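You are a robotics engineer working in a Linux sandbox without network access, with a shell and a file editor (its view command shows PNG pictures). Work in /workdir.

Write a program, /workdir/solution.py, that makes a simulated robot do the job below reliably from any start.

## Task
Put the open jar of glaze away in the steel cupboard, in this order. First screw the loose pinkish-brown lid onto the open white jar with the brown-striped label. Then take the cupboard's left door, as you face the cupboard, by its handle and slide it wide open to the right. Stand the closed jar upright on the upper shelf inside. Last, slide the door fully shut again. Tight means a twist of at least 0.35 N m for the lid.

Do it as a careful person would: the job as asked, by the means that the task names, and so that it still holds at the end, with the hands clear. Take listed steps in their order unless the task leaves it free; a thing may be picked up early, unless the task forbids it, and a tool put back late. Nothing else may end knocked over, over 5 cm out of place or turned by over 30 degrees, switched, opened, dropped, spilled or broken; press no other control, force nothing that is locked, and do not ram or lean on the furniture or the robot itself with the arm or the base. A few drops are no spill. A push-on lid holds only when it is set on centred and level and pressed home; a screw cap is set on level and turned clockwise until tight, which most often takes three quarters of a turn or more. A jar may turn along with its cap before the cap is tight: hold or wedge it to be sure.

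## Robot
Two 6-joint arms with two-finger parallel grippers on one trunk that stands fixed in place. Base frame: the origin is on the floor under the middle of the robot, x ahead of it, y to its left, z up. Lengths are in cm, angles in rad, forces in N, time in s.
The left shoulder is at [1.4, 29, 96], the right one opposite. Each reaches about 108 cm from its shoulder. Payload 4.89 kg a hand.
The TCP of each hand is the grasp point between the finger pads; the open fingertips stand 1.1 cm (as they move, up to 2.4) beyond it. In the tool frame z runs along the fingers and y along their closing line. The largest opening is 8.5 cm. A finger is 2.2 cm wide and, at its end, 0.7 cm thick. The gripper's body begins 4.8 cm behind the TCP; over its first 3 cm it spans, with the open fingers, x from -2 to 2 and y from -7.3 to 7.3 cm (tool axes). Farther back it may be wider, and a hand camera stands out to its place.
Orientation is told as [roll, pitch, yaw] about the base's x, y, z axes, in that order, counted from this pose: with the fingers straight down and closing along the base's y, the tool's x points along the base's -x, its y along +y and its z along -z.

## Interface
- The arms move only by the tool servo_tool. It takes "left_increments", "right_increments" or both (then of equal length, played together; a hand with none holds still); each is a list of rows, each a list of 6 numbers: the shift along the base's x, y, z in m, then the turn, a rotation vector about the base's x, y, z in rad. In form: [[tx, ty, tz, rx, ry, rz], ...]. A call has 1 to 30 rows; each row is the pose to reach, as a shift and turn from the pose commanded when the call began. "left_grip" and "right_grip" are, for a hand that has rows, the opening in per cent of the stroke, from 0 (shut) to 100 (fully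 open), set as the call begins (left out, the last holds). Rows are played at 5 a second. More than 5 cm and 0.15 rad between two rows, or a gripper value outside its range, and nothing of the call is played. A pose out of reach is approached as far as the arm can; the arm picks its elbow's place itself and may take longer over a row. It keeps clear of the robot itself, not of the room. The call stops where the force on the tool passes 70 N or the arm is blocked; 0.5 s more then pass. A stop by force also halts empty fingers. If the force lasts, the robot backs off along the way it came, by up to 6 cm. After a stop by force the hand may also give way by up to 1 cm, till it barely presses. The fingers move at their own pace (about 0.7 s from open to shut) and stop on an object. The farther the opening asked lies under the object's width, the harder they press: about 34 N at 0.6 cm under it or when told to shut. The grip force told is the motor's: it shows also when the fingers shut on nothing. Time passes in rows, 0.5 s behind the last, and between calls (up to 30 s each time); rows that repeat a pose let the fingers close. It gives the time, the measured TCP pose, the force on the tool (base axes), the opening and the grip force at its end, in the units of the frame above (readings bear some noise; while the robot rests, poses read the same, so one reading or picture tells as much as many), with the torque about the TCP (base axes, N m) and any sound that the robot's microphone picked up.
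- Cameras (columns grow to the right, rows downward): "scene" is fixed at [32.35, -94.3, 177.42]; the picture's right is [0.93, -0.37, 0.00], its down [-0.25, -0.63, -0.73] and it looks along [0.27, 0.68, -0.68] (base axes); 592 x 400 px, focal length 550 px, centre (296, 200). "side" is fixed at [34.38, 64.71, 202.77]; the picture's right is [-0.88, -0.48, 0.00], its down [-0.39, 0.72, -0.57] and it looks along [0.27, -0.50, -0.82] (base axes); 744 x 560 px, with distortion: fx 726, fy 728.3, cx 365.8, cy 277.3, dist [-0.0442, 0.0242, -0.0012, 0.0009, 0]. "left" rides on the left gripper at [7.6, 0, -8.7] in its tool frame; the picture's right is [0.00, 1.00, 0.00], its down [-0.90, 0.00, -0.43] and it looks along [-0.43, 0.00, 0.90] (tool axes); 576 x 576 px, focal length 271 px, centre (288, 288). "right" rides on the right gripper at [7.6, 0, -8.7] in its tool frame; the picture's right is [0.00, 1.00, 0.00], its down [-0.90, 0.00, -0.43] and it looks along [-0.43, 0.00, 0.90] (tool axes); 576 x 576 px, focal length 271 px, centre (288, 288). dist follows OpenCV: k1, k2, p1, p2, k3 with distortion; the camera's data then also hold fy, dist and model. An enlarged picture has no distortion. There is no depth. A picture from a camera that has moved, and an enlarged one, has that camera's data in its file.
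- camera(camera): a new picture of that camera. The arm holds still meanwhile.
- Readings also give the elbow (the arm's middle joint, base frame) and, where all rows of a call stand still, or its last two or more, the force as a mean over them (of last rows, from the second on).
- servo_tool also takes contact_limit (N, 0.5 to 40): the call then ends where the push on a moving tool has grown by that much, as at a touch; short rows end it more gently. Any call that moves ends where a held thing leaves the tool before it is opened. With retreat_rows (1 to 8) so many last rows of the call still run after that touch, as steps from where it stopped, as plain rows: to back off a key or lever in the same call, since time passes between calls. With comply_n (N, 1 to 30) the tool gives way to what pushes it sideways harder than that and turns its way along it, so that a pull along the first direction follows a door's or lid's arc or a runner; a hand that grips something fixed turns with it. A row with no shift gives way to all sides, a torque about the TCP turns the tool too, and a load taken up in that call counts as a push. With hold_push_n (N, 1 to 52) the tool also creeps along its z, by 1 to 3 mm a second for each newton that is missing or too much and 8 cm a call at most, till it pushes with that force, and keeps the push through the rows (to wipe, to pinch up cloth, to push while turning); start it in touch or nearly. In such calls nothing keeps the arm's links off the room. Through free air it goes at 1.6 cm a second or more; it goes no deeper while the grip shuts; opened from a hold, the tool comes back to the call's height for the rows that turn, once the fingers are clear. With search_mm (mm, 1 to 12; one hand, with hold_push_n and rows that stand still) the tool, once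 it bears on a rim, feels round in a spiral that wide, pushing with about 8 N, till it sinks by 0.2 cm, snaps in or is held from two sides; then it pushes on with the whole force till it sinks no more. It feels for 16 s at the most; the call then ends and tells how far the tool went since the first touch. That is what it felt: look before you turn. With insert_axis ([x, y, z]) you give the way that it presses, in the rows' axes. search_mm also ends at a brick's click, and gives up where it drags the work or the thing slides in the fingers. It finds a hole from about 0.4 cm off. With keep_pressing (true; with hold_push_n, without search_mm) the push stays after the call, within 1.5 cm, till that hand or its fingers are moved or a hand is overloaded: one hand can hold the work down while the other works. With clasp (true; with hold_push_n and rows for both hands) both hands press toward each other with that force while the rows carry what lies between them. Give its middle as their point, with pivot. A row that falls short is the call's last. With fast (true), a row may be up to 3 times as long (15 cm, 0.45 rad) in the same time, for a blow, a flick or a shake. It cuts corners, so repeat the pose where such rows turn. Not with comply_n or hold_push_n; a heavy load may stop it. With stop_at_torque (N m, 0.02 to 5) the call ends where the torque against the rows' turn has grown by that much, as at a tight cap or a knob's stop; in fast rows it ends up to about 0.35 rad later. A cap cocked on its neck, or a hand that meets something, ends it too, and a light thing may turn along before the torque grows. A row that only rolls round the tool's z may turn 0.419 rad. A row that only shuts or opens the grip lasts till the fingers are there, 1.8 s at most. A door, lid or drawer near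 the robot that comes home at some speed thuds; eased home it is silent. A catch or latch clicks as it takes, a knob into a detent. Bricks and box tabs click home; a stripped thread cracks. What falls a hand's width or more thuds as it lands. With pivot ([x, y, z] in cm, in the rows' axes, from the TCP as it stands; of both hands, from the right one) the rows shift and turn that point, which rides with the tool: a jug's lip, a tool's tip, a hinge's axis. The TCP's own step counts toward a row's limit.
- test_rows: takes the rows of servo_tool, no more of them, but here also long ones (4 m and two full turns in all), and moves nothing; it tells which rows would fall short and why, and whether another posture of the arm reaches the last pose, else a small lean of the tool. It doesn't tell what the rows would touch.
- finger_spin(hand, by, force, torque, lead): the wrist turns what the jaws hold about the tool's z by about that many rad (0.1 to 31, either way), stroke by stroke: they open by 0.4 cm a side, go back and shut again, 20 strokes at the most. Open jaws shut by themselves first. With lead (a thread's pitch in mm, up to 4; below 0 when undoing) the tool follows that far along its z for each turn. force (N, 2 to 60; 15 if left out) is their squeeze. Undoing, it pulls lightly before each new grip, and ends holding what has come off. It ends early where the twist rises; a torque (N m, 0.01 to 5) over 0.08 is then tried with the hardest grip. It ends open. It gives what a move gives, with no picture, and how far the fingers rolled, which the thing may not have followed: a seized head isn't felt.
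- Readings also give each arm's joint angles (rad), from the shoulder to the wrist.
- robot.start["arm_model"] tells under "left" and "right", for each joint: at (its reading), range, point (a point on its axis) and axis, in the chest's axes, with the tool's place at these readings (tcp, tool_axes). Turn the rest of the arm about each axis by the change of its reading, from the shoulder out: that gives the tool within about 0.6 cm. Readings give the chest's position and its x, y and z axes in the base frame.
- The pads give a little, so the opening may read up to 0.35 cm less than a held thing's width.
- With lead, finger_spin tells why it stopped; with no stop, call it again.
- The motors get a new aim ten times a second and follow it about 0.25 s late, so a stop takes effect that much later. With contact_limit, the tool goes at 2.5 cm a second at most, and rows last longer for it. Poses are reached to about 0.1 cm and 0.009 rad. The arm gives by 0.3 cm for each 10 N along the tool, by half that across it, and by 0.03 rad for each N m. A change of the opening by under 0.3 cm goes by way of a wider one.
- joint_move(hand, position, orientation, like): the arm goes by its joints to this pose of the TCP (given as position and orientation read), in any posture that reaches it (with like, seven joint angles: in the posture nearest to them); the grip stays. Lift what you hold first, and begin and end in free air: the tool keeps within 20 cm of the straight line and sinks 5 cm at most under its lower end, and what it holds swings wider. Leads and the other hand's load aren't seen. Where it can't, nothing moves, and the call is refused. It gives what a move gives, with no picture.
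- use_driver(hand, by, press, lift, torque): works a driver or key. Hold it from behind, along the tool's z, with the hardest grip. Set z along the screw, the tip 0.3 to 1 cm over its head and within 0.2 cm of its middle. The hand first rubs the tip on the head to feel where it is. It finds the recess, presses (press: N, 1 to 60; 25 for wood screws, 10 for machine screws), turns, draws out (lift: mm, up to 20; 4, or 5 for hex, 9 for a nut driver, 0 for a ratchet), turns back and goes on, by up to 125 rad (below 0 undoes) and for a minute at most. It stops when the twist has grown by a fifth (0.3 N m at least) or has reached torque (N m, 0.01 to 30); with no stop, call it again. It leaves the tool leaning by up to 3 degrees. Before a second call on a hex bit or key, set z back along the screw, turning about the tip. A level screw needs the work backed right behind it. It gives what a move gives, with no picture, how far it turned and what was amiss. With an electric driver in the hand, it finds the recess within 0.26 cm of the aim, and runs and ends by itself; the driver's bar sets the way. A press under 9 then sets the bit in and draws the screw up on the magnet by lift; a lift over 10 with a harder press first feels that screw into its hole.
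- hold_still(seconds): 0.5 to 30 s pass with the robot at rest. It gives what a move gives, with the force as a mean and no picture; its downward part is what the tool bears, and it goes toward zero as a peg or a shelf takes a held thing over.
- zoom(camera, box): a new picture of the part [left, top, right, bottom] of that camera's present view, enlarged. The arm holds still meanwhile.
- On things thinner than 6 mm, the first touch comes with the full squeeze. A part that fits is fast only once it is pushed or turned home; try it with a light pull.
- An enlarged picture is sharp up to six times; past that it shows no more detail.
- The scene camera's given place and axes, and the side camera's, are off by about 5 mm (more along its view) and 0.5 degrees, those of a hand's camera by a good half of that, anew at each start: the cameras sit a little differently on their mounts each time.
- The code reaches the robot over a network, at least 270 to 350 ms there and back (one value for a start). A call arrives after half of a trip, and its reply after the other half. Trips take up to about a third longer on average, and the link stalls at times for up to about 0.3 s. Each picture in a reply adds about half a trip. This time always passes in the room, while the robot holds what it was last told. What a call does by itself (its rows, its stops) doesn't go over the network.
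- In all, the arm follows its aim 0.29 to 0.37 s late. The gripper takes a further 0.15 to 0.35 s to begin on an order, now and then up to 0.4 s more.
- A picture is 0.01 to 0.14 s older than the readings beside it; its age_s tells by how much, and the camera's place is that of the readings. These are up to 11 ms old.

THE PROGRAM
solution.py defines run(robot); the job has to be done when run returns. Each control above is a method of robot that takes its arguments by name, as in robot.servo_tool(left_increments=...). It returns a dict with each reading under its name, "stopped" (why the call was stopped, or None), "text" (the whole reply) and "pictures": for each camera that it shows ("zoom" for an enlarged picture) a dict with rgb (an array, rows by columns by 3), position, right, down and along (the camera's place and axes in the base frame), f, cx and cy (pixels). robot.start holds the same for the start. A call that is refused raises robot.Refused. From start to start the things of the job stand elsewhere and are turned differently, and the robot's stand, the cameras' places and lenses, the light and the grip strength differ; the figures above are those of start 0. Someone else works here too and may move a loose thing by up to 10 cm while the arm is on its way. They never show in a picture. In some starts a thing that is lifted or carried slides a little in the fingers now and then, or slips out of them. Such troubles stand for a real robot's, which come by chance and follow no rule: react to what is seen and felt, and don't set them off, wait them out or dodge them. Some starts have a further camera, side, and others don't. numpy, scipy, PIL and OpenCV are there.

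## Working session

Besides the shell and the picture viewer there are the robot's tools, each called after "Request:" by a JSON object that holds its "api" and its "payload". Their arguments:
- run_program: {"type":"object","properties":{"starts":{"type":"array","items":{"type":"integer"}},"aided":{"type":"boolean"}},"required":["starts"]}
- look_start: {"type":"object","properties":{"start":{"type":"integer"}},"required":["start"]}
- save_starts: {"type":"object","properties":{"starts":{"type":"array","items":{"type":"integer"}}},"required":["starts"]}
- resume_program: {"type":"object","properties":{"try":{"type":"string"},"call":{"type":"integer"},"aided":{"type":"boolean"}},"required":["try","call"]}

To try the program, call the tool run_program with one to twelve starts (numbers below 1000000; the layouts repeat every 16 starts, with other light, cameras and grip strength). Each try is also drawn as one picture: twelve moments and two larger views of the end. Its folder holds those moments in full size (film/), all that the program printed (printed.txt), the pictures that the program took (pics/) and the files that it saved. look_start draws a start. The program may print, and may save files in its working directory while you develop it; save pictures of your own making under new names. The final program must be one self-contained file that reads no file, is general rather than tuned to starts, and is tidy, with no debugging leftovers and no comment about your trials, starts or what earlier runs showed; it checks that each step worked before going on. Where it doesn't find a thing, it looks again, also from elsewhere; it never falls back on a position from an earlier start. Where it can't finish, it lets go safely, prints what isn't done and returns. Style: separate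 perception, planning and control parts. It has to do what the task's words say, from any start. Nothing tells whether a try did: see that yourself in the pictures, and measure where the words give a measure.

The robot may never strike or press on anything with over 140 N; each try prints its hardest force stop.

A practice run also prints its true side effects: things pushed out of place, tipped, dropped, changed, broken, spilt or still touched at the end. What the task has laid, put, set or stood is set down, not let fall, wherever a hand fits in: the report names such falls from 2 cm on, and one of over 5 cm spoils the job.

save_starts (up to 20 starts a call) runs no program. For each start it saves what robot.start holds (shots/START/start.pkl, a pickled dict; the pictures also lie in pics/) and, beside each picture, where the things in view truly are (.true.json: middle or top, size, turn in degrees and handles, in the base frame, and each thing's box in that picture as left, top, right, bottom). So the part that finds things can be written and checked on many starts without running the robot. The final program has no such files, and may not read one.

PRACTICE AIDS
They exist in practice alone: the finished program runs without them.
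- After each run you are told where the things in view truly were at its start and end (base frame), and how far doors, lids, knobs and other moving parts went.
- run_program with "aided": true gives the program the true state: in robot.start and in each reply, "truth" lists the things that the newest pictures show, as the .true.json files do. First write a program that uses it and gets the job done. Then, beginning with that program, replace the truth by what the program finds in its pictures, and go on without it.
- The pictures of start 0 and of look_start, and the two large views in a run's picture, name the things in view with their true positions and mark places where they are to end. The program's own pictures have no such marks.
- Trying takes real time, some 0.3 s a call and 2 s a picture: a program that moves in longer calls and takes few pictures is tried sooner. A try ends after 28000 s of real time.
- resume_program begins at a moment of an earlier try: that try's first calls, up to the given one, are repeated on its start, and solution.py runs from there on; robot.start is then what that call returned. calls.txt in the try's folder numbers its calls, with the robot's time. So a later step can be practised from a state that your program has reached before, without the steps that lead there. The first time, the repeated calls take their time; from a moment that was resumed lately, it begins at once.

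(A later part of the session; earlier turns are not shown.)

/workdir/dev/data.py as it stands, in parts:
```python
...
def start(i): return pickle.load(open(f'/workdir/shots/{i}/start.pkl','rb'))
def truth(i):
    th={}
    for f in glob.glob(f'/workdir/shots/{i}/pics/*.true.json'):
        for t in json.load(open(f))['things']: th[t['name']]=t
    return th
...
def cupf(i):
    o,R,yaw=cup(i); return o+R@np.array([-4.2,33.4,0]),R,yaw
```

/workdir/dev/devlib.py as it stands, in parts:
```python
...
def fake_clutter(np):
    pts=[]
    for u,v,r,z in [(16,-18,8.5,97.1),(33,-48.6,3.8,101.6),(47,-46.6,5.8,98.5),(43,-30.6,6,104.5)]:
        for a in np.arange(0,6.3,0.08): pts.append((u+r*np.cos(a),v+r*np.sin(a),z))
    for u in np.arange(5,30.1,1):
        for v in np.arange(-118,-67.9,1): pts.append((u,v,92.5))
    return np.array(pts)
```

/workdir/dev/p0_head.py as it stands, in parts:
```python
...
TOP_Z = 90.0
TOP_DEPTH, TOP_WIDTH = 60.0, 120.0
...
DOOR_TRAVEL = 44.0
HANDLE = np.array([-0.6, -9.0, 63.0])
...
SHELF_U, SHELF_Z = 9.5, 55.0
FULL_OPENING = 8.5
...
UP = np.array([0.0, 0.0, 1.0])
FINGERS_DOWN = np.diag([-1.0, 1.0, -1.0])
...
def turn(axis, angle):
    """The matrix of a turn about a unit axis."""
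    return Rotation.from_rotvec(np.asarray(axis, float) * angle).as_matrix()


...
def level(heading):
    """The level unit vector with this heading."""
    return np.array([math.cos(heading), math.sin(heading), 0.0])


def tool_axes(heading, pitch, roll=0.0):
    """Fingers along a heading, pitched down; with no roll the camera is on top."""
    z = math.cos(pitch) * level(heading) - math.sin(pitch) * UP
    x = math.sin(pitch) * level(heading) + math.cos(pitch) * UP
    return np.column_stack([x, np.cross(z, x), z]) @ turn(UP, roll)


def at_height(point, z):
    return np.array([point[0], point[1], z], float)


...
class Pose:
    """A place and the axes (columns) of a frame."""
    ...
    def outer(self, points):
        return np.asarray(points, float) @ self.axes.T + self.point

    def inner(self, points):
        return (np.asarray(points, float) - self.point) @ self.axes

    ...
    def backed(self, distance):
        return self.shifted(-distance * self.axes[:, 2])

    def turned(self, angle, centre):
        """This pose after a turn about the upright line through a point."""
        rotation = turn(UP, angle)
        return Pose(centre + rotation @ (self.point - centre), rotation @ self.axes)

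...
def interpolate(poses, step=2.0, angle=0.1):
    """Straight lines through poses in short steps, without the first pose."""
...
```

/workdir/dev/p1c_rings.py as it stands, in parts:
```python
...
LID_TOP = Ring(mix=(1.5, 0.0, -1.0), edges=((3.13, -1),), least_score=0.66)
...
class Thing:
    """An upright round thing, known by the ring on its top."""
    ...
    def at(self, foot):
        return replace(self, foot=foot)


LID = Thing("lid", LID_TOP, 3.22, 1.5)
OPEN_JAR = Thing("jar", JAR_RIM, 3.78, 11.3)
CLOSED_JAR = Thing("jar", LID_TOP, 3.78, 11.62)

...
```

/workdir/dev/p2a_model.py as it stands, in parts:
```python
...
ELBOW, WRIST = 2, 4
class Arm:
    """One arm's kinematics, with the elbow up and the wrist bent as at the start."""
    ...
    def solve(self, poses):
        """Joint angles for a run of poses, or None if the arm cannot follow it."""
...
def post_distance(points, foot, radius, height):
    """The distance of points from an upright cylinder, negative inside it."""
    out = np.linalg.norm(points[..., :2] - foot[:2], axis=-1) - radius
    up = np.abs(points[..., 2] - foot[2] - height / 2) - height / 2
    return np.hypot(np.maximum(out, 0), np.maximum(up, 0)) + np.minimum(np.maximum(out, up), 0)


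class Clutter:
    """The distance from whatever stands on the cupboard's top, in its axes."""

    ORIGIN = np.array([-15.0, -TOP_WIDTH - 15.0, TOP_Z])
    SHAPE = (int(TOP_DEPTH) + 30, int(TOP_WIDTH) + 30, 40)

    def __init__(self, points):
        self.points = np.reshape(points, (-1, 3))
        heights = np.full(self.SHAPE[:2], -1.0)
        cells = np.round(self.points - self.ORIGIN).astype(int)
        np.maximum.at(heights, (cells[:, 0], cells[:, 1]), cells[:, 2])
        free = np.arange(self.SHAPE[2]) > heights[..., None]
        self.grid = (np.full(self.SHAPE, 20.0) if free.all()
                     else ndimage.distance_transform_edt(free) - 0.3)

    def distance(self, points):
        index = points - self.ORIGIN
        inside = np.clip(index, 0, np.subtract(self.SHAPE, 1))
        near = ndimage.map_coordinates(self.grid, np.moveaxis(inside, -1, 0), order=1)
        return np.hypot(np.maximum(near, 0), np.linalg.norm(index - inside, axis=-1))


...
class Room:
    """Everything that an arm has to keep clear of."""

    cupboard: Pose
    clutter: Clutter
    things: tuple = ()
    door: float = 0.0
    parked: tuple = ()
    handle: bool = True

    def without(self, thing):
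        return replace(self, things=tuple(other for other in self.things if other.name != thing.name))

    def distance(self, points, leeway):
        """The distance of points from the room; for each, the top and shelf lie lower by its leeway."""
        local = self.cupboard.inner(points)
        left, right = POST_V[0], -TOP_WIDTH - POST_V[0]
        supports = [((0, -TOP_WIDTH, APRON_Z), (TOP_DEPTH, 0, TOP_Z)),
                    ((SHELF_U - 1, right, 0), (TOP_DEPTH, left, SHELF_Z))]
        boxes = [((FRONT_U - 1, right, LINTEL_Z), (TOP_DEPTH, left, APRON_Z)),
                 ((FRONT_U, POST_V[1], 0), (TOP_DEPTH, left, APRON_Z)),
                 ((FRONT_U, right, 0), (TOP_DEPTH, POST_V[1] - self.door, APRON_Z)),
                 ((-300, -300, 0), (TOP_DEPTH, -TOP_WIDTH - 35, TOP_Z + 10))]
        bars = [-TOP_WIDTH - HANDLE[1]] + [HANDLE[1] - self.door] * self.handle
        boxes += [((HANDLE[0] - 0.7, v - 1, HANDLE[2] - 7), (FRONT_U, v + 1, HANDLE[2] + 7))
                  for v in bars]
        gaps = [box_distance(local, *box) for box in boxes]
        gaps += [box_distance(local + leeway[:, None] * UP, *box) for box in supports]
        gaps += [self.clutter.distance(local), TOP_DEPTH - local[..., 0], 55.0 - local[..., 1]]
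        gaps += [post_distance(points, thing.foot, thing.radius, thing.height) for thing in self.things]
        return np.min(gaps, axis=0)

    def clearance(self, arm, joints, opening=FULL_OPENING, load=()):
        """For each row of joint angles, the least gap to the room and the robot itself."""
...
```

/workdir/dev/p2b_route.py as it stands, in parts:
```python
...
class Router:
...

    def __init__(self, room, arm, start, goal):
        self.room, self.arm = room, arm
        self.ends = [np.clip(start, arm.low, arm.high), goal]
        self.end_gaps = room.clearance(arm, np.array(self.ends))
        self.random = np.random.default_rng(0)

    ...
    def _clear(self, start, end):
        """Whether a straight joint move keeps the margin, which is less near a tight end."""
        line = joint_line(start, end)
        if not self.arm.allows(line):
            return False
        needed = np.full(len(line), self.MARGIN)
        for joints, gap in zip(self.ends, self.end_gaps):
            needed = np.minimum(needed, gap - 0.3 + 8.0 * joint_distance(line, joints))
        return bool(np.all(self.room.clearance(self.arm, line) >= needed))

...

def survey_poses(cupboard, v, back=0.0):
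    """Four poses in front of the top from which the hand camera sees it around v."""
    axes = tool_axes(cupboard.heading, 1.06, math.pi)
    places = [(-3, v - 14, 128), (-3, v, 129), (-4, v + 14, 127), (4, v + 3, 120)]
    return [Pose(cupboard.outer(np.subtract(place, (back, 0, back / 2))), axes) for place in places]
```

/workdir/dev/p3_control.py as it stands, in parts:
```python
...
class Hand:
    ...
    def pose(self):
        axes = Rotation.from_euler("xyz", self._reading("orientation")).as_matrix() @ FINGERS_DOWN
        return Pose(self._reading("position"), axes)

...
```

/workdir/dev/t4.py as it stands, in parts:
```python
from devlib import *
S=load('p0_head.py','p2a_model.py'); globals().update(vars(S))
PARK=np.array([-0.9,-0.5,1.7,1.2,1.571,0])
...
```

```bash
cd /workdir/dev; python3 - <<'E'
s=open('p2a_model.py').read()
s=s.replace('''    things: tuple = ()
    door: float = 0.0
    parked: tuple = ()
    handle: bool = True

    def without(self, thing):
        return replace(self, things=tuple(other for other in self.things if other.name != thing.name))
''','''    things: dict = field(default_factory=dict)
    door: float = 0.0
    parked: tuple = ()
    handle: bool = True

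    def having(self, thing):
        return replace(self, things={**self.things, thing.name: thing})

    def without(self, thing):
        others = {name: other for name, other in self.things.items() if name != thing.name}
        return replace(self, things=others)
''')
s=s.replace('''        gaps += [post_distance(points, thing.foot, thing.radius, thing.height) for thing in self.things]''','''        gaps += [post_distance(points, thing.foot, thing.radius, thing.height)
                 for thing in self.things.values()]''')
s=s.replace('''    """The distance from whatever stands on the cupboard's top, in its axes."""
''','''    """The distance from whatever stands on the cupboard's top, in its axes.

    Glass hardly shows in the pictures, so the top counts as full behind a given depth.
    """
''')
s=s.replace('''    def __init__(self, points):
        self.points = np.reshape(points, (-1, 3))
        heights = np.full(self.SHAPE[:2], -1.0)
        cells = np.round(self.points - self.ORIGIN).astype(int)
        np.maximum.at(heights, (cells[:, 0], cells[:, 1]), cells[:, 2])
        free = np.arange(self.SHAPE[2]) > heights[..., None]
        self.grid = (np.full(self.SHAPE, 20.0) if free.all()
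                     else ndimage.distance_transform_edt(free) - 0.3)
''','''    def __init__(self, points=(), depth=0.0):
        heights = np.full(self.SHAPE[:2], -1.0)
        heights[15 + int(min(depth, TOP_DEPTH - 5)):-15, 15:-15] = 15.0
        cells = np.round(np.reshape(points, (-1, 3)) - self.ORIGIN).astype(int)
        np.maximum.at(heights, (cells[:, 0], cells[:, 1]), cells[:, 2])
        self.grid = ndimage.distance_transform_edt(np.arange(self.SHAPE[2]) > heights[..., None]) - 0.3
''')
s=s.replace("def distance(self, points, leeway):","def distance(self, points, leeway=0.0):").replace("local + leeway[:, None] * UP","local + np.multiply.outer(leeway, UP)")
open('p2a_model.py','w').write(s)
s=open('p2b_route.py').read()
s=s.replace('''    def __init__(self, room, arm, start, goal):
        self.room, self.arm = room, arm
        self.ends = [np.clip(start, arm.low, arm.high), goal]
        self.end_gaps = room.clearance(arm, np.array(self.ends))
''','''    def __init__(self, room, arm, start, goal, opening, load=()):
        self.arm, self.gaps = arm, lambda joints: room.clearance(arm, joints, opening, load)
        self.ends = np.array([np.clip(start, arm.low, arm.high), goal])
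        self.end_gaps = self.gaps(self.ends)
''').replace("self.room.clearance(self.arm, line)","self.gaps(line)")
s=s[:s.index("\n\ndef survey_poses")]
open('p2b_route.py','w').write(s)
E
cat > p2c_plans.py <<'E'


CARRY_Z = 107.0
LID_OPENING, HANDLE_OPENING = 7.85, 4.0
LID_GRIP_Z, JAR_GRIP_Z = 2.05, 7.0
LID_SET_ON_Z = 10.5
SCREW_STROKE = 5.4
SHELF_DEPTH = SHELF_U + 8.0


@dataclass(frozen=True)
class Plan:
    """The tool's key poses in a step: in to the grip, on with the thing, out without it."""

    way_in: list
    way_on: list
    way_out: list = ()
    opening: float = FULL_OPENING
    joints: np.ndarray = None
    score: float = 0.0

    @property
    def grip(self):
        return self.way_in[-1]

    def shifted(self, shift):
        ways = ("way_in", "way_on", "way_out")
        return replace(self, **{way: [pose.shifted(shift) for pose in getattr(self, way)] for way in ways})


def held_balls(thing, grip):
    """Balls in tool axes that cover a thing that is taken with the tool at that pose."""
    radius = min(1.3, thing.height / 2)
    heights = np.linspace(radius, thing.height - radius, math.ceil(thing.height / 4))
    centres = [thing.foot + z * UP + (thing.radius - radius) * level(angle)
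               for z in heights for angle in np.arange(8) * math.tau / 8]
    return [(*centre, radius) for centre in grip.inner(centres)]


def carried(grip, thing, foot, swing=0.0):
    """The tool's pose when it has brought a thing's foot to a place and swung it round."""
    return grip.turned(swing, thing.foot).shifted(foot - thing.foot)


def turning(pose, angle, centre):
    """Poses in short steps along a turn about the upright line through a point."""
    shares = np.linspace(0, angle, 2 + int(abs(angle) / 0.11))
    return [pose.turned(share, centre) for share in shares]


def best_plan(plans):
    return max(filter(None, plans), key=lambda plan: plan.score, default=None)


class Planner:
    """Picks, for one arm, the clearest of many ways to do each step; None if there is none."""

    LEAST_GAP, AMPLE_GAP = 0.6, 3.0
    HANDY_REACH = 72.0

    def __init__(self, arm, room):
        self.arm, self.room = arm, room

    def survey(self, v):
        """Four poses in front of the top from which the hand camera sees it around v."""
        cupboard = self.room.cupboard
        axes = tool_axes(cupboard.heading, 1.06, math.pi)
        places = np.array([(-3, v - 14, 128), (-3, v, 129), (-4, v + 14, 127), (4, v + 3, 120)])
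        plans = []
        for back in (0.0, 4.0, 8.0, 12.0, 16.0):
            poses = [Pose(point, axes) for point in cupboard.outer(places - (back, 0, back / 2))]
            plans.append(self._rated(Plan(poses, []), self.room, cost=0.2 * back))
        return best_plan(plans)

    def lid_pick(self, lid):
        """Take the lid from straight above and lift it."""
        home = at_height(self.arm.base - lid.foot, 0.0)
        plans = []
        for heading, inward in itertools.product(np.arange(16) * math.tau / 16, (0.0, 4.0, 8.0)):
            grip = Pose(lid.foot + LID_GRIP_Z * UP, turn(UP, heading) @ FINGERS_DOWN)
            entry = Pose(at_height(lid.foot, CARRY_Z) + inward * home / np.linalg.norm(home), grip.axes)
            plan = Plan([entry, grip.backed(3.5), grip], [grip.backed(3.5), entry], (), LID_OPENING)
            cost = 0.05 * inward + 0.1 * math.cos(heading)
            plans.append(self._rated(plan, self.room.without(lid), lid, cost))
        return best_plan(plans)

    def screwing(self, jar):
        """Come in over the jar with the wrist wound back for a whole stroke."""
        plans = []
        for heading in np.arange(36) * math.tau / 36:
            grip = Pose(jar.foot + (LID_SET_ON_Z + LID_GRIP_Z) * UP, turn(UP, heading) @ FINGERS_DOWN)
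            entry = Pose(at_height(jar.foot, CARRY_Z) - 4.0 * grip.axes[:, 0], grip.axes)
            stroke = turning(grip, -SCREW_STROKE, jar.foot)
            plan = Plan([entry, grip.backed(3.0), grip], stroke, [stroke[-1].backed(4.0)], LID_OPENING)
            plans.append(self._rated(plan, self.room.without(jar), least_elbow=0.5))
        return best_plan(plans)

    def staging(self, thing):
        """Bring a thing, barely lifted, to a free place where the later steps can be done."""
        for foot in self.free_places(thing):
            moved = thing.at(foot)
            later = Planner(self.arm, self.room.having(moved))
            plan = self._fetching(thing, foot)
            if plan and (later.lid_pick(moved) if thing.name == "lid" else later.handy(moved)):
                return plan
        return None

    def handy(self, jar):
        """Whether the jar can be closed where it stands and be put away from there."""
        cleared = Planner(self.arm, self.room.without(LID))
        return bool(cleared.screwing(jar) and cleared.shelving(CLOSED_JAR.at(jar.foot)))

    def free_places(self, thing):
        """Places near the top's front with room for the hand around a thing, the best first."""
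        grid = itertools.product(range(7, 20, 3), range(-66, -20, 3), [TOP_Z])
        feet = self.room.cupboard.outer(list(grid))
        gaps = self.room.without(thing).distance(feet + 2.0 * UP, leeway=20.0)
        reaches = np.linalg.norm((feet - self.arm.base)[:, :2], axis=1)
        merits = (np.minimum(gaps, 12.0) - 0.4 * np.maximum(reaches - self.HANDY_REACH, 0)
                  - 0.1 * np.linalg.norm(feet - thing.foot, axis=1))
        return [feet[index] for index in np.argsort(-merits)[:20] if gaps[index] > thing.radius + 2]

    def shelving(self, jar):
        """Carry the jar off the top, down before the open door and onto the shelf."""
        cupboard = self.room.cupboard
        room = replace(self.room.without(jar), door=DOOR_TRAVEL)
        picks = []
        for plan, cost in self._side_grips(jar):
            lifted, ahead = plan.grip.shifted(3.0 * UP), at_height(plan.grip.axes[:, 2], 0.0)
            back = (cupboard.inner(jar.foot)[0] + 7.0) / (ahead @ cupboard.axes[:, 0])
            way_on = [lifted, lifted.shifted(-back * ahead)]
            picks.append(self._rated(replace(plan, way_on=way_on), room, jar, cost))
        picks = sorted(filter(None, picks), key=lambda plan: -plan.score)
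        slants = (-0.15, -0.3, -0.45, -0.6, 0.3, 0.5)
        plans = []
        for pick, slant, v in itertools.product(picks[:6], slants, (-25, -30, -35)):
            swing = math.remainder(cupboard.heading + slant - pick.grip.heading, math.tau)
            foot = cupboard.outer((SHELF_DEPTH, v, SHELF_Z))
            outward = -(SHELF_DEPTH + 7.0) * level(cupboard.heading + slant / 2) / math.cos(slant / 2)
            feet = [at_height(foot + outward, TOP_Z + 3.0), at_height(foot + outward, SHELF_Z + 12.0),
                    foot + 3.5 * UP + 0.6 * outward, foot + 3.5 * UP, foot]
            way_on = pick.way_on + [carried(pick.grip, jar, place, swing) for place in feet]
            way_out = [way_on[-1].backed(7.5), way_on[-1].backed(7.5).shifted(0.6 * outward)]
            cost = self.AMPLE_GAP - pick.score + 0.5 * abs(slant) + 0.02 * abs(v + 27)
            plans.append(self._rated(replace(pick, way_on=way_on, way_out=way_out), room, jar, cost))
        return best_plan(plans)

    def sliding(self, travel):
        """Take the door by its handle and slide it till it stands that far open."""
        cupboard = self.room.cupboard
        room = replace(self.room, door=0.0, handle=False)
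        plans = []
        for slant, pitch in itertools.product((0.0, -0.2, 0.2), (0.5, 0.65, 0.8, 0.95)):
            axes = tool_axes(cupboard.heading + slant, pitch, math.pi)
            grip, end = (Pose(cupboard.outer(HANDLE - (0, door, 0)), axes).backed(0.3)
                         for door in (self.room.door, travel))
            outward = -7.0 * cupboard.axes[:, 0]
            plan = Plan([grip.shifted(outward), grip], [end], [end.shifted(outward)], HANDLE_OPENING)
            plans.append(self._rated(plan, room, cost=0.5 * abs(slant) + pitch))
        return best_plan(plans)

    def _fetching(self, thing, foot):
        plans = []
        for plan, cost in self._side_grips(thing) if thing.name == "jar" else self._leaning_grips(thing):
            there = carried(plan.grip, thing, foot)
            way_on = [plan.grip.shifted(1.5 * UP), there.shifted(1.5 * UP), there]
            way_out = [carried(pose, thing, foot) for pose in plan.way_in[-2::-1]]
            plan = replace(plan, way_on=way_on, way_out=way_out)
            plans.append(self._rated(plan, self.room.without(thing), thing, cost))
        return best_plan(plans)

    def _leaning_grips(self, lid):
        outward = math.atan2(*(lid.foot - self.arm.base)[1::-1])
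        slants, leans = (0.0, -0.5, 0.5, -1.0, 1.0), (0.1, 0.3, 0.5, 0.7)
        for slant, lean, roll in itertools.product(slants, leans, (0.0, math.pi)):
            axes = tool_axes(outward + slant, math.pi / 2 - lean, roll)
            grip = Pose(lid.top + 0.3 * UP, axes).backed(0.25 + 0.7 * lean)
            entry = grip.backed((CARRY_Z - grip.point[2]) / math.cos(lean))
            yield Plan([entry, grip.backed(4.0), grip], [], (), LID_OPENING), lean

    def _side_grips(self, jar):
        for slant, pitch in itertools.product(np.linspace(-1.2, 1.2, 17), (0.35, 0.45)):
            heading = self.room.cupboard.heading + slant
            grip = Pose(jar.foot + JAR_GRIP_Z * UP - 0.4 * level(heading), tool_axes(heading, pitch))
            entry = Pose(at_height(grip.backed(15.0).point, CARRY_Z + 2.0), grip.axes)
            yield Plan([entry, grip.backed(7.5), grip], []), 0.5 * abs(slant)

    def _rated(self, plan, room, thing=None, cost=0.0, least_elbow=0.0):
        """The plan with its first joint angles and its score, or None if it cannot be followed."""
        ways = [plan.way_in, [plan.grip, *plan.way_on], [[plan.grip, *plan.way_on][-1], *plan.way_out]]
        runs = [way[:1] + interpolate(way, 2.0, 0.15) for way in ways]
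        joints = self.arm.solve(sum(runs, []))
        if joints is None or joints[:, ELBOW].min() < least_elbow:
            return None
        parts = np.split(joints, np.cumsum([len(run) for run in runs[:2]]))
        load = held_balls(thing, plan.grip) if thing else ()
        gap = min(room.clearance(self.arm, part, plan.opening, balls).min()
                  for part, balls in zip(parts, ((), load, ())))
        strain = sum(max(0.0, 0.8 - joints[:, joint].min()) for joint in (ELBOW, WRIST))
        score = min(gap, self.AMPLE_GAP) - 2.0 * strain - cost
        return replace(plan, joints=joints[0], score=score) if gap >= self.LEAST_GAP else None
E
cat > t17.py <<'E'
from logs import *
m=load('p0_head.py','p1a_view.py','p1c_rings.py','p2a_model.py','p2b_route.py','p2c_plans.py')
PTS={i%16:pickle.load(open(f'/tmp/pts{i}.pkl','rb')) for i in (16,19,20,27,28,29,33,34,38,46,47,56)}
def setup(i):
    s=start(i); o,R,yaw=cupf(i); cb=m.Pose(o,R); jar=m.OPEN_JAR.at(m.at_height(truth(i)['glaze jar']['centre'],90)); lid=m.LID.at(cb.outer([17,-57,90]))
    P=PTS.get(i); 
    if P is None: P=fake_clutter(np)
    P=P[(np.linalg.norm(P[:,:2]-cb.inner(jar.foot)[:2],axis=1)>5.8)&(np.linalg.norm(P[:,:2]-cb.inner(lid.foot)[:2],axis=1)>4.7)]
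    w='left' if i==2 else 'right'; arm=m.Arm(w,s); oth=m.Arm('right' if i==2 else 'left',s)
    return arm,m.Room(cb,m.Clutter(P,max(17,cb.inner(jar.foot)[0])+14),{'jar':jar,'lid':lid},parked=oth.balls(m.REST,8.5)),jar,lid
def story(arm,room,jar,lid):
    cb=room.cupboard; out=[]; P=lambda: m.Planner(arm,room)
    def d(p):
        if p is None: return 'NONE'
        g=p.grip; return f'{p.score:.1f}(h{math.remainder(g.heading-cb.heading,math.tau):.1f} p{math.asin(min(1,-g.axes[2,2])):.2f})'
    def dest(p,t): return t.at(t.foot+p.way_on[-1].point-p.grip.point)
    out.append('sv '+' '.join(d(P().survey(v))[:4] for v in (-45,-25,-65)))
    if not P().handy(jar):
        p=P().staging(jar); out.append('fetchJ '+d(p))
        if p: jar=dest(p,jar); room=room.having(jar); out.append(str(cb.inner(jar.foot)[:2].round()))
    if not P().lid_pick(lid):
        p=P().staging(lid); out.append('fetchL '+d(p))
        if p: lid=dest(p,lid); room=room.having(lid); out.append(str(cb.inner(lid.foot)[:2].round()))
    out.append('lid '+d(P().lid_pick(lid))); room=room.without(lid); out.append('screw '+d(P().screwing(jar))); out.append('door '+d(P().sliding(44)))
    p=P().shelving(m.CLOSED_JAR.at(jar.foot)); out.append('shelf '+d(p)+(f' h{p.way_on[-1].heading-cb.heading:.2f} v{cb.inner(p.way_on[-1].point)[1]:.0f}' if p else ''))
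    return ' '.join(out)
if __name__=='__main__':
  for i in range(16):
    arm,room,jar,lid=setup(i); cb=room.cupboard; t=time.time()
    print(i,cb.inner(jar.foot)[:2].round(),story(arm,room,jar,lid),f'{time.time()-t:.1f}s')
E
python3 t17.py
```

```text
0 [ 16. -45.] sv 3.0( 1.5( 3.0( fetchJ 1.1(h-0.3 p0.45) [  7. -57.] lid 0.9(h-0.8 p1.57) screw 3.0(h-0.5 p1.57) door 1.2(h-3.1 p0.50) shelf 2.7(h-0.3 p0.45) h-0.15 v-30 2.1s
1 [  5. -51.] sv 3.0( 0.9( 3.0( fetchL 1.4(h1.1 p0.87) [ 10. -60.] lid 1.0(h-0.4 p1.57) screw 2.7(h-0.5 p1.57) door 1.1(h-3.1 p0.65) shelf 1.6(h-0.3 p0.45) h-0.30 v-35 1.3s
2 [ 23. -37.] sv 3.0( 3.0( 3.0( lid 3.1(h-0.8 p1.57) screw 3.0(h-0.6 p1.57) door 1.1(h-3.1 p0.95) shelf 0.2(h0.5 p0.45) h0.50 v-30 1.4s
3 [ 19. -47.] sv 3.0( 1.7( 3.0( fetchJ 1.0(h-0.5 p0.45) [  7. -54.] fetchL NONE lid NONE screw 2.5(h-0.7 p1.57) door 1.2(h-3.1 p0.50) shelf 2.1(h-0.5 p0.45) h-0.15 v-30 2.9s
4 [  6. -43.] sv 3.0( 1.6( 3.0( lid 2.2(h-0.4 p1.57) screw 3.0(h-0.5 p1.57) door 1.2(h-3.1 p0.50) shelf 2.5(h-0.3 p0.45) h-0.15 v-30 1.4s
5 [  4. -46.] sv 3.0( 1.5( 3.0( lid 2.8(h0.4 p1.57) screw 3.0(h-0.3 p1.57) door 1.2(h-3.1 p0.50) shelf 2.7(h-0.1 p0.45) h-0.15 v-30 1.8s
6 [  8. -33.] sv 3.0( 2.3( 3.0( lid 2.9(h0.4 p1.57) screw 2.8(h-0.3 p1.57) door 1.2(h-3.1 p0.50) shelf 1.6(h-0.1 p0.45) h-0.15 v-30 1.3s
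7 [ 28. -51.] sv 3.0( 3.0( 3.0( fetchJ 1.5(h0.5 p0.45) [ 19. -48.] lid 0.7(h-1.2 p1.57) screw 3.0(h-0.5 p1.57) door 0.5(h-3.1 p0.95) shelf 1.9(h-0.3 p0.45) h-0.60 v-25 2.2s
8 [ 11. -43.] sv 3.0( 1.6( 3.0( fetchJ 2.9(h-0.3 p0.45) [  7. -51.] lid 1.9(h-1.2 p1.57) screw 3.0(h-0.5 p1.57) door 1.2(h-3.1 p0.50) shelf 2.5(h-0.3 p0.45) h-0.15 v-30 1.6s
9 [ 15. -38.] sv 3.0( 2.3( 3.0( fetchJ 2.8(h-0.3 p0.45) [  7. -51.] lid 2.6(h-1.2 p1.57) screw 3.0(h-0.5 p1.57) door 1.2(h-3.1 p0.50) shelf 2.7(h-0.3 p0.45) h-0.15 v-30 1.9s
10 [  8. -40.] sv 3.0( 2.3( 3.0( lid 2.9(h0.4 p1.57) screw 3.0(h-0.3 p1.57) door 1.2(h-3.1 p0.50) shelf 2.8(h-0.1 p0.45) h-0.15 v-30 2.0s
11 [  5. -59.] sv 3.0( 2.6( 3.0( lid 1.8(h-0.4 p1.57) screw 3.0(h-0.7 p1.57) door 1.2(h-3.1 p0.65) shelf 2.7(h-0.3 p0.45) h-0.15 v-25 1.8s
12 [ 34. -30.] sv 3.0( 3.0( 3.0( fetchJ 1.9(h0.8 p0.45) [ 16. -36.] lid 3.1(h-0.4 p1.57) screw 3.0(h-0.3 p1.57) door 0.5(h-3.1 p0.95) shelf 1.2(h-0.1 p0.45) h-0.60 v-25 1.6s
13 [  3. -55.] sv 3.0( 0.8( 3.0( lid 2.0(h0.4 p1.57) screw 3.0(h-0.5 p1.57) door 1.1(h-3.1 p0.80) shelf 2.1(h-0.3 p0.45) h-0.15 v-30 1.2s
14 [ 26. -39.] sv 3.0( 3.0( 3.0( fetchJ 2.4(h-0.5 p0.45) [ 16. -45.] lid 3.1(h-0.8 p1.57) screw 3.0(h-0.5 p1.57) door 1.1(h-3.1 p0.80) shelf 2.7(h-0.3 p0.35) h-0.15 v-25 2.5s
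15 [  5. -33.] sv 3.0( 2.3( 3.0( lid 2.3(h-0.4 p1.57) screw 2.8(h-0.3 p1.57) door 1.2(h-3.1 p0.50) shelf 2.8(h-0.1 p0.45) h-0.15 v-30 1.7s
```

```bash
cd /workdir/dev; python3 - <<'E'
s=open('p2c_plans.py').read()
a=s.index("    def staging(self, thing):"); b=s.index("    def free_places")
s=s[:a]+'''    def staging(self, thing):
        """Bring a thing, barely lifted, to a free place where the later steps can be done."""
        for foot in self.free_places(thing):
            plan = self._fetching(thing, foot)
            later = Planner(self.arm, self.room.having(thing.at(foot)))
            lid, jar = later.room.things["lid"], later.room.things["jar"]
            if plan and (later.lid_pick(lid) if thing.name == "lid"
                         else later.handy(jar) and (later.lid_pick(lid) or later.staging(lid))):
                return plan
        return None

    def handy(self, jar):
        """Whether the jar can be closed where it stands and be put away from there."""
        cleared = Planner(self.arm, self.room.without(LID))
        return bool(cleared.screwing(jar) and cleared.shelving(CLOSED_JAR.at(jar.foot)))

'''+s[b:]
s=s.replace("HANDY_REACH = 72.0","HANDY_REACH = 78.0").replace("- 0.4 * np.maximum(reaches","- 1.5 * np.maximum(reaches").replace("range(7, 20, 3), range(-66, -20, 3)","range(6, 20, 2), range(-66, -20, 3)")
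open('p2c_plans.py','w').write(s)
s=open('t17.py').read()
a=s.index("    if not P().handy(jar):"); b=s.index("    out.append('lid '")
s=s[:a]+'''    for k in range(4):
        if P().lid_pick(lid) and P().handy(jar): break
        p=None if P().lid_pick(lid) else P().staging(lid)
        if p: out.append('fetchL '+d(p)); lid=dest(p,lid); room=room.having(lid); out.append(str(cb.inner(lid.foot)[:2].round())); continue
        p=P().staging(jar); out.append('fetchJ '+d(p))
        if not p: break
        jar=dest(p,jar); room=room.having(jar); out.append(str(cb.inner(jar.foot)[:2].round()))
'''+s[b:]
s=s.replace("out.append('sv '+' '.join(d(P().survey(v))[:4] for v in (-45,-25,-65)))","pass")
open('t17.py','w').write(s)
E
python3 t17.py
cat > t22.py <<'E'
from t17 import *
rng=np.random.default_rng(int(sys.argv[1]))
for i in range(16):
  for k in range(4):
    arm,room,jar,lid=setup(i); cb=room.cupboard; t=time.time(); th=(jar,lid)[k%2]
    for _ in range(100):
        f=th.foot+m.level(rng.uniform(0,6.3))*rng.uniform(5,10)
        if cb.inner(f)[0]>th.radius and room.without(th).distance((f+2*m.UP)[None],20.)[0]>th.radius+1.5: break
    th=th.at(f); room=room.having(th); jar,lid=room.things['jar'],room.things['lid']
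    s=story(arm,room,jar,lid)
    if 'NONE' in s: print(i,th.name,cb.inner(jar.foot)[:2].round(),cb.inner(lid.foot)[:2].round(),s,f'{time.time()-t:.1f}s')
E
python3 t22.py 1
```

```text
0 [ 16. -45.] fetchJ 2.8(h-0.3 p0.45) [ 10. -48.] lid 2.5(h-1.6 p1.57) screw 3.0(h-0.5 p1.57) door 1.2(h-3.1 p0.50) shelf 2.7(h-0.3 p0.45) h-0.15 v-30 3.0s
1 [  5. -51.] fetchL 0.9(h1.1 p0.87) [  8. -60.] lid 0.7(h-2.0 p1.57) screw 2.7(h-0.5 p1.57) door 1.1(h-3.1 p0.65) shelf 1.6(h-0.3 p0.45) h-0.30 v-35 1.3s
2 [ 23. -37.] lid 3.1(h-0.8 p1.57) screw 3.0(h-0.6 p1.57) door 1.1(h-3.1 p0.95) shelf 0.2(h0.5 p0.45) h0.50 v-30 1.2s
3 [ 19. -47.] fetchL 2.2(h1.1 p1.07) [  6. -60.] fetchJ 1.8(h-0.5 p0.35) [  6. -51.] lid 0.5(h0.8 p1.57) screw 2.6(h-0.7 p1.57) door 1.2(h-3.1 p0.50) shelf 2.1(h-0.5 p0.45) h-0.15 v-30 2.5s
4 [  6. -43.] lid 2.2(h-0.4 p1.57) screw 3.0(h-0.5 p1.57) door 1.2(h-3.1 p0.50) shelf 2.5(h-0.3 p0.45) h-0.15 v-30 1.2s
5 [  4. -46.] lid 2.8(h0.4 p1.57) screw 3.0(h-0.3 p1.57) door 1.2(h-3.1 p0.50) shelf 2.7(h-0.1 p0.45) h-0.15 v-30 1.7s
6 [  8. -33.] lid 2.9(h0.4 p1.57) screw 2.8(h-0.3 p1.57) door 1.2(h-3.1 p0.50) shelf 1.6(h-0.1 p0.45) h-0.15 v-30 1.3s
7 [ 28. -51.] fetchJ 1.5(h0.5 p0.45) [ 18. -45.] lid 3.0(h-0.8 p1.57) screw 3.0(h-0.5 p1.57) door 0.5(h-3.1 p0.95) shelf 1.9(h-0.3 p0.45) h-0.60 v-25 3.4s
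8 [ 11. -43.] fetchJ 2.8(h-0.3 p0.35) [  6. -48.] lid 2.2(h0.4 p1.57) screw 3.0(h-0.5 p1.57) door 1.2(h-3.1 p0.50) shelf 2.5(h-0.3 p0.45) h-0.15 v-30 2.3s
9 [ 15. -38.] fetchJ 2.9(h-0.1 p0.45) [  8. -39.] lid 2.9(h0.4 p1.57) screw 3.0(h-0.3 p1.57) door 1.2(h-3.1 p0.50) shelf 2.8(h-0.1 p0.45) h-0.15 v-30 3.4s
10 [  8. -40.] lid 2.9(h0.4 p1.57) screw 3.0(h-0.3 p1.57) door 1.2(h-3.1 p0.50) shelf 2.8(h-0.1 p0.45) h-0.15 v-30 1.9s
11 [  5. -59.] lid 1.8(h-0.4 p1.57) screw 3.0(h-0.7 p1.57) door 1.2(h-3.1 p0.65) shelf 2.7(h-0.3 p0.45) h-0.15 v-25 1.8s
12 [ 34. -30.] fetchJ 1.9(h0.8 p0.45) [ 18. -36.] lid 3.1(h-0.4 p1.57) screw 3.0(h-0.3 p1.57) door 0.5(h-3.1 p0.95) shelf 1.1(h-0.1 p0.45) h-0.60 v-25 3.4s
13 [  3. -55.] lid 2.0(h0.4 p1.57) screw 3.0(h-0.5 p1.57) door 1.1(h-3.1 p0.80) shelf 2.1(h-0.3 p0.45) h-0.15 v-30 1.1s
14 [ 26. -39.] fetchJ 2.4(h-0.5 p0.45) [ 18. -39.] lid 3.1(h-0.4 p1.57) screw 3.0(h-0.5 p1.57) door 1.1(h-3.1 p0.80) shelf 2.7(h-0.3 p0.45) h-0.15 v-25 3.2s
15 [  5. -33.] lid 2.3(h-0.4 p1.57) screw 2.8(h-0.3 p1.57) door 1.2(h-3.1 p0.50) shelf 2.8(h-0.1 p0.45) h-0.15 v-30 1.6s
1 lid [  5. -51.] [ 11. -58.] fetchJ NONE lid NONE screw 2.7(h-0.5 p1.57) door 1.1(h-3.1 p0.65) shelf 1.6(h-0.3 p0.45) h-0.30 v-35 3.4s
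```

```bash
cd /workdir/dev; python3 - <<'E'
s=open('p2c_plans.py').read()
a=s.index("def held_balls"); b=s.index("def turning")
s=s[:a]+'''@dataclass(frozen=True)
class Load:
    """A thing in the hand, as it stood while the tool had a certain pose."""

    thing: Thing
    grip: Pose

    @property
    def balls(self):
        """Balls in tool axes that cover the thing."""
        thing, radius = self.thing, min(1.3, self.thing.height / 2)
        heights = np.linspace(radius, thing.height - radius, math.ceil(thing.height / 4))
        centres = [thing.foot + z * UP + (thing.radius - radius) * level(angle)
                   for z in heights for angle in np.arange(8) * math.tau / 8]
        return [(*centre, radius) for centre in self.grip.inner(centres)]

    def tool_for(self, foot, swing=0.0):
        """The tool's pose when it has brought the thing's foot to a place and swung it round."""
        return self.grip.turned(swing, self.thing.foot).shifted(foot - self.thing.foot)

    def thing_at(self, tool):
        return self.thing.at(tool.outer(self.grip.inner(self.thing.foot)))


'''+s[b:]
a=s.index("    def lid_pick"); b=s.index("    def handy")
s=s[:a]+'''    def lid_pick(self, lid, jar):
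        """Take the lid from above, leaning if need be, so that it can be set on the jar."""
        plans = []
        for heading, lean in itertools.product(np.arange(24) * math.tau / 24, (0.0, 0.25, 0.5, 0.7)):
            grip = Pose(lid.top + 0.3 * UP, tool_axes(heading, math.pi / 2 - lean)).backed(0.25 + 0.7 * lean)
            entry = grip.backed(LID_LIFT / math.cos(lean))
            plan = Plan([entry, grip.backed(3.5), grip], [grip.shifted(UP), entry], (), LID_OPENING)
            plans.append(self._rated(plan, self.room.without(lid), Load(lid, grip), 1.5 * lean))
        return next((plan for plan in ranked(plans) if self.lid_setting(Load(lid, plan.grip), jar)), None)

    def lid_setting(self, load, jar):
        """Hold the lid beside the jar's mouth, where both can be seen, and then set it on."""
        lean = math.acos(min(1.0, -load.grip.axes[2, 2]))
        plans = []
        for swing in np.linspace(-1.5, 1.5, 11):
            seat = load.tool_for(jar.foot + LID_SEAT_Z * UP, swing)
            entry = seat.shifted(4.5 * UP - (4.0 + 5.0 * lean) * level(seat.heading))
            plan = Plan([entry], [seat.shifted(2.5 * UP), seat], [seat.backed(5.0)], LID_OPENING)
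            plans.append(self._rated(plan, self.room.without(jar).without(LID), load, 0.5 * abs(swing)))
        return best_plan(plans)

    def screwing(self, jar):
        """Take the lid on the jar from above, with the wrist wound back for a whole stroke."""
        plans = []
        for heading in np.arange(36) * math.tau / 36:
            grip = Pose(jar.top + 0.55 * UP, turn(UP, heading) @ FINGERS_DOWN)
            stroke = turning(grip, -SCREW_STROKE, jar.foot)
            plan = Plan([grip.backed(4.0), grip], stroke, [stroke[-1].backed(4.0)], LID_OPENING)
            plans.append(self._rated(plan, self.room.without(jar), least_elbow=0.45))
        return best_plan(plans)

    def staging(self, jar):
        """Bring the jar, barely lifted, to a free place that is handy."""
        for foot in self._free_places(jar):
            plans = []
            for plan, cost in self._side_grips(jar):
                load, shift = Load(jar, plan.grip), foot - jar.foot
                way_on = [plan.grip.shifted(step) for step in (1.5 * UP, shift + 1.5 * UP, shift)]
                plan = replace(plan, way_on=way_on, way_out=plan.shifted(shift).way_in[-2::-1])
                plans.append(self._rated(plan, self.room.without(jar), load, cost))
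            if any(plans) and Planner(self.arm, self.room.having(jar.at(foot))).handy(jar.at(foot)):
                return best_plan(plans)
        return None

'''+s[b:]
a=s.index("    def handy"); b=s.index("    def free_places"); c=s.index("    def shelving")
free=s[b:c].replace("def free_places","def _free_places")
s=s[:a]+'''    def handy(self, jar):
        """Whether the jar can be closed where it stands and be put away from there."""
        lid, cleared = self.room.things.get("lid"), Planner(self.arm, self.room.without(LID))
        return bool(cleared.screwing(COVERED_JAR.at(jar.foot)) and (not lid or self.lid_pick(lid, jar))
                    and cleared.shelving(CLOSED_JAR.at(jar.foot)))

'''+s[c:]
a=s.index("    def _fetching"); b=s.index("    def _side_grips")
s=s[:a]+free+s[b:]
s=s.replace("room, jar, cost))\n        picks = sorted(filter(None, picks), key=lambda plan: -plan.score)","room, Load(jar, plan.grip), cost))")
s=s.replace("itertools.product(picks[:6], slants","itertools.product(ranked(picks)[:6], slants")
s=s.replace('''            way_on = pick.way_on + [carried(pick.grip, jar, place, swing) for place in feet]''','''            load = Load(jar, pick.grip)
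            way_on = pick.way_on + [load.tool_for(place, swing) for place in feet]''').replace("way_out=way_out), room, jar, cost))","way_out=way_out), room, load, cost))")
s=s.replace("def _rated(self, plan, room, thing=None,","def _rated(self, plan, room, load=None,").replace("        load = held_balls(thing, plan.grip) if thing else ()\n","").replace("zip(parts, ((), load, ()))","zip(parts, ((), load.balls if load else (), ()))")
s=s.replace('''def best_plan(plans):
    return max(filter(None, plans), key=lambda plan: plan.score, default=None)
''','''def ranked(plans):
    return sorted(filter(None, plans), key=lambda plan: -plan.score)


def best_plan(plans):
    return next(iter(ranked(plans)), None)
''')
s=s.replace('''CARRY_Z = 107.0
LID_OPENING, HANDLE_OPENING = 7.85, 4.0
LID_GRIP_Z, JAR_GRIP_Z = 2.05, 7.0
LID_SET_ON_Z = 10.5
''','''LID_OPENING, HANDLE_OPENING = 7.85, 4.0
LID_LIFT, LID_SEAT_Z = 15.0, 10.5
JAR_GRIP_Z = 7.0
''').replace("CARRY_Z + 2.0","TOP_Z + 19.0")
open('p2c_plans.py','w').write(s)
s=open('p1c_rings.py').read()
s=s.replace('CLOSED_JAR = ','COVERED_JAR = Thing("jar", LID_TOP, 3.78, 12.0)\nCLOSED_JAR = ')
open('p1c_rings.py','w').write(s)
s=open('t17.py').read()
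a=s.index("    for k in range(4):"); b=s.index("    p=P().shelving")
s=s[:a]+'''    if not P().handy(jar):
        p=P().staging(jar); out.append('fetchJ '+d(p))
        if p: jar=dest(p,jar); room=room.having(jar); out.append(str(cb.inner(jar.foot)[:2].round()))
    p=P().lid_pick(lid,jar); out.append('lid '+d(p))
    if p: out.append('set '+d(P().lid_setting(m.Load(lid,p.grip),jar)))
    room=room.without(lid); out.append('screw '+d(P().screwing(m.COVERED_JAR.at(jar.foot)))); out.append('door '+d(P().sliding(44)))
'''+s[b:]
open('t17.py','w').write(s)
E
python3 t17.py; python3 t22.py 1;  python3 t22.py 2
```

```text
0 [ 16. -45.] fetchJ 2.8(h-0.3 p0.45) [ 10. -48.] lid 2.6(h1.3 p1.32) set 3.0(h1.3 p1.32) screw 3.0(h-0.5 p1.57) door 1.2(h-3.1 p0.50) shelf 2.7(h-0.3 p0.45) h-0.15 v-30 2.2s
1 [  5. -51.] lid 1.9(h0.3 p1.32) set 3.0(h0.3 p1.32) screw 2.7(h-0.5 p1.57) door 1.1(h-3.1 p0.65) shelf 1.6(h-0.3 p0.45) h-0.30 v-35 1.1s
2 [ 23. -37.] lid 3.0(h-0.8 p1.57) set 3.0(h-0.8 p1.57) screw 3.0(h-0.6 p1.57) door 1.1(h-3.1 p0.95) shelf 0.2(h0.5 p0.45) h0.50 v-30 1.6s
3 [ 19. -47.] fetchJ 2.4(h-0.5 p0.45) [  6. -51.] lid 1.1(h1.0 p0.87) set 3.0(h1.0 p0.87) screw 2.6(h-0.7 p1.57) door 1.2(h-3.1 p0.50) shelf 2.1(h-0.5 p0.45) h-0.15 v-30 2.0s
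4 [  6. -43.] lid 2.6(h0.3 p1.32) set 2.9(h0.6 p1.32) screw 3.0(h-0.5 p1.57) door 1.2(h-3.1 p0.50) shelf 2.5(h-0.3 p0.45) h-0.15 v-30 1.4s
5 [  4. -46.] lid 2.6(h0.5 p1.32) set 3.0(h0.5 p1.32) screw 3.0(h-0.3 p1.57) door 1.2(h-3.1 p0.50) shelf 2.7(h-0.1 p0.45) h-0.15 v-30 2.0s
6 [  8. -33.] lid 2.6(h0.3 p1.32) set 2.9(h-0.0 p1.32) screw 2.8(h-0.3 p1.57) door 1.2(h-3.1 p0.50) shelf 1.6(h-0.1 p0.45) h-0.15 v-30 1.5s
7 [ 28. -51.] fetchJ 1.5(h0.5 p0.45) [ 18. -45.] lid 3.0(h-2.4 p1.57) set 3.0(h-2.4 p1.57) screw 3.0(h-0.5 p1.57) door 0.5(h-3.1 p0.95) shelf 1.9(h-0.3 p0.45) h-0.60 v-25 2.6s
8 [ 11. -43.] fetchJ 2.8(h-0.3 p0.35) [  6. -48.] lid 2.6(h0.8 p1.32) set 3.0(h0.8 p1.32) screw 3.0(h-0.5 p1.57) door 1.2(h-3.1 p0.50) shelf 2.5(h-0.3 p0.45) h-0.15 v-30 1.6s
9 [ 15. -38.] fetchJ 2.9(h-0.1 p0.45) [  8. -39.] lid 2.6(h0.5 p1.32) set 3.0(h0.5 p1.32) screw 3.0(h-0.3 p1.57) door 1.2(h-3.1 p0.50) shelf 2.8(h-0.1 p0.45) h-0.15 v-30 2.5s
10 [  8. -40.] lid 2.6(h0.5 p1.32) set 3.0(h0.5 p1.32) screw 3.0(h-0.3 p1.57) door 1.2(h-3.1 p0.50) shelf 2.8(h-0.1 p0.45) h-0.15 v-30 2.3s
11 [  5. -59.] lid 1.7(h2.4 p1.57) set 3.0(h2.4 p1.57) screw 3.0(h-0.7 p1.57) door 1.2(h-3.1 p0.65) shelf 2.7(h-0.3 p0.45) h-0.15 v-25 2.1s
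12 [ 34. -30.] fetchJ 1.9(h0.8 p0.45) [ 18. -36.] lid 3.0(h0.3 p1.57) set 2.9(h-0.0 p1.57) screw 3.0(h-0.3 p1.57) door 0.5(h-3.1 p0.95) shelf 1.1(h-0.1 p0.45) h-0.60 v-25 2.9s
13 [  3. -55.] lid 2.6(h0.5 p1.32) set 3.0(h0.5 p1.32) screw 3.0(h-0.5 p1.57) door 1.1(h-3.1 p0.80) shelf 2.1(h-0.3 p0.45) h-0.15 v-30 1.2s
14 [ 26. -39.] fetchJ 2.4(h-0.5 p0.45) [ 18. -39.] lid 3.0(h0.3 p1.57) set 2.9(h0.6 p1.57) screw 3.0(h-0.5 p1.57) door 1.1(h-3.1 p0.80) shelf 2.7(h-0.3 p0.45) h-0.15 v-25 2.2s
15 [  5. -33.] lid 2.6(h0.3 p1.32) set 2.9(h-0.0 p1.32) screw 2.8(h-0.3 p1.57) door 1.2(h-3.1 p0.50) shelf 2.8(h-0.1 p0.45) h-0.15 v-30 1.6s
12 jar [ 40. -32.] [ 17. -57.] fetchJ NONE lid 2.2(h1.3 p1.07) set 2.2(h0.7 p1.07) screw NONE door 0.5(h-3.1 p0.95) shelf NONE 3.0s
```

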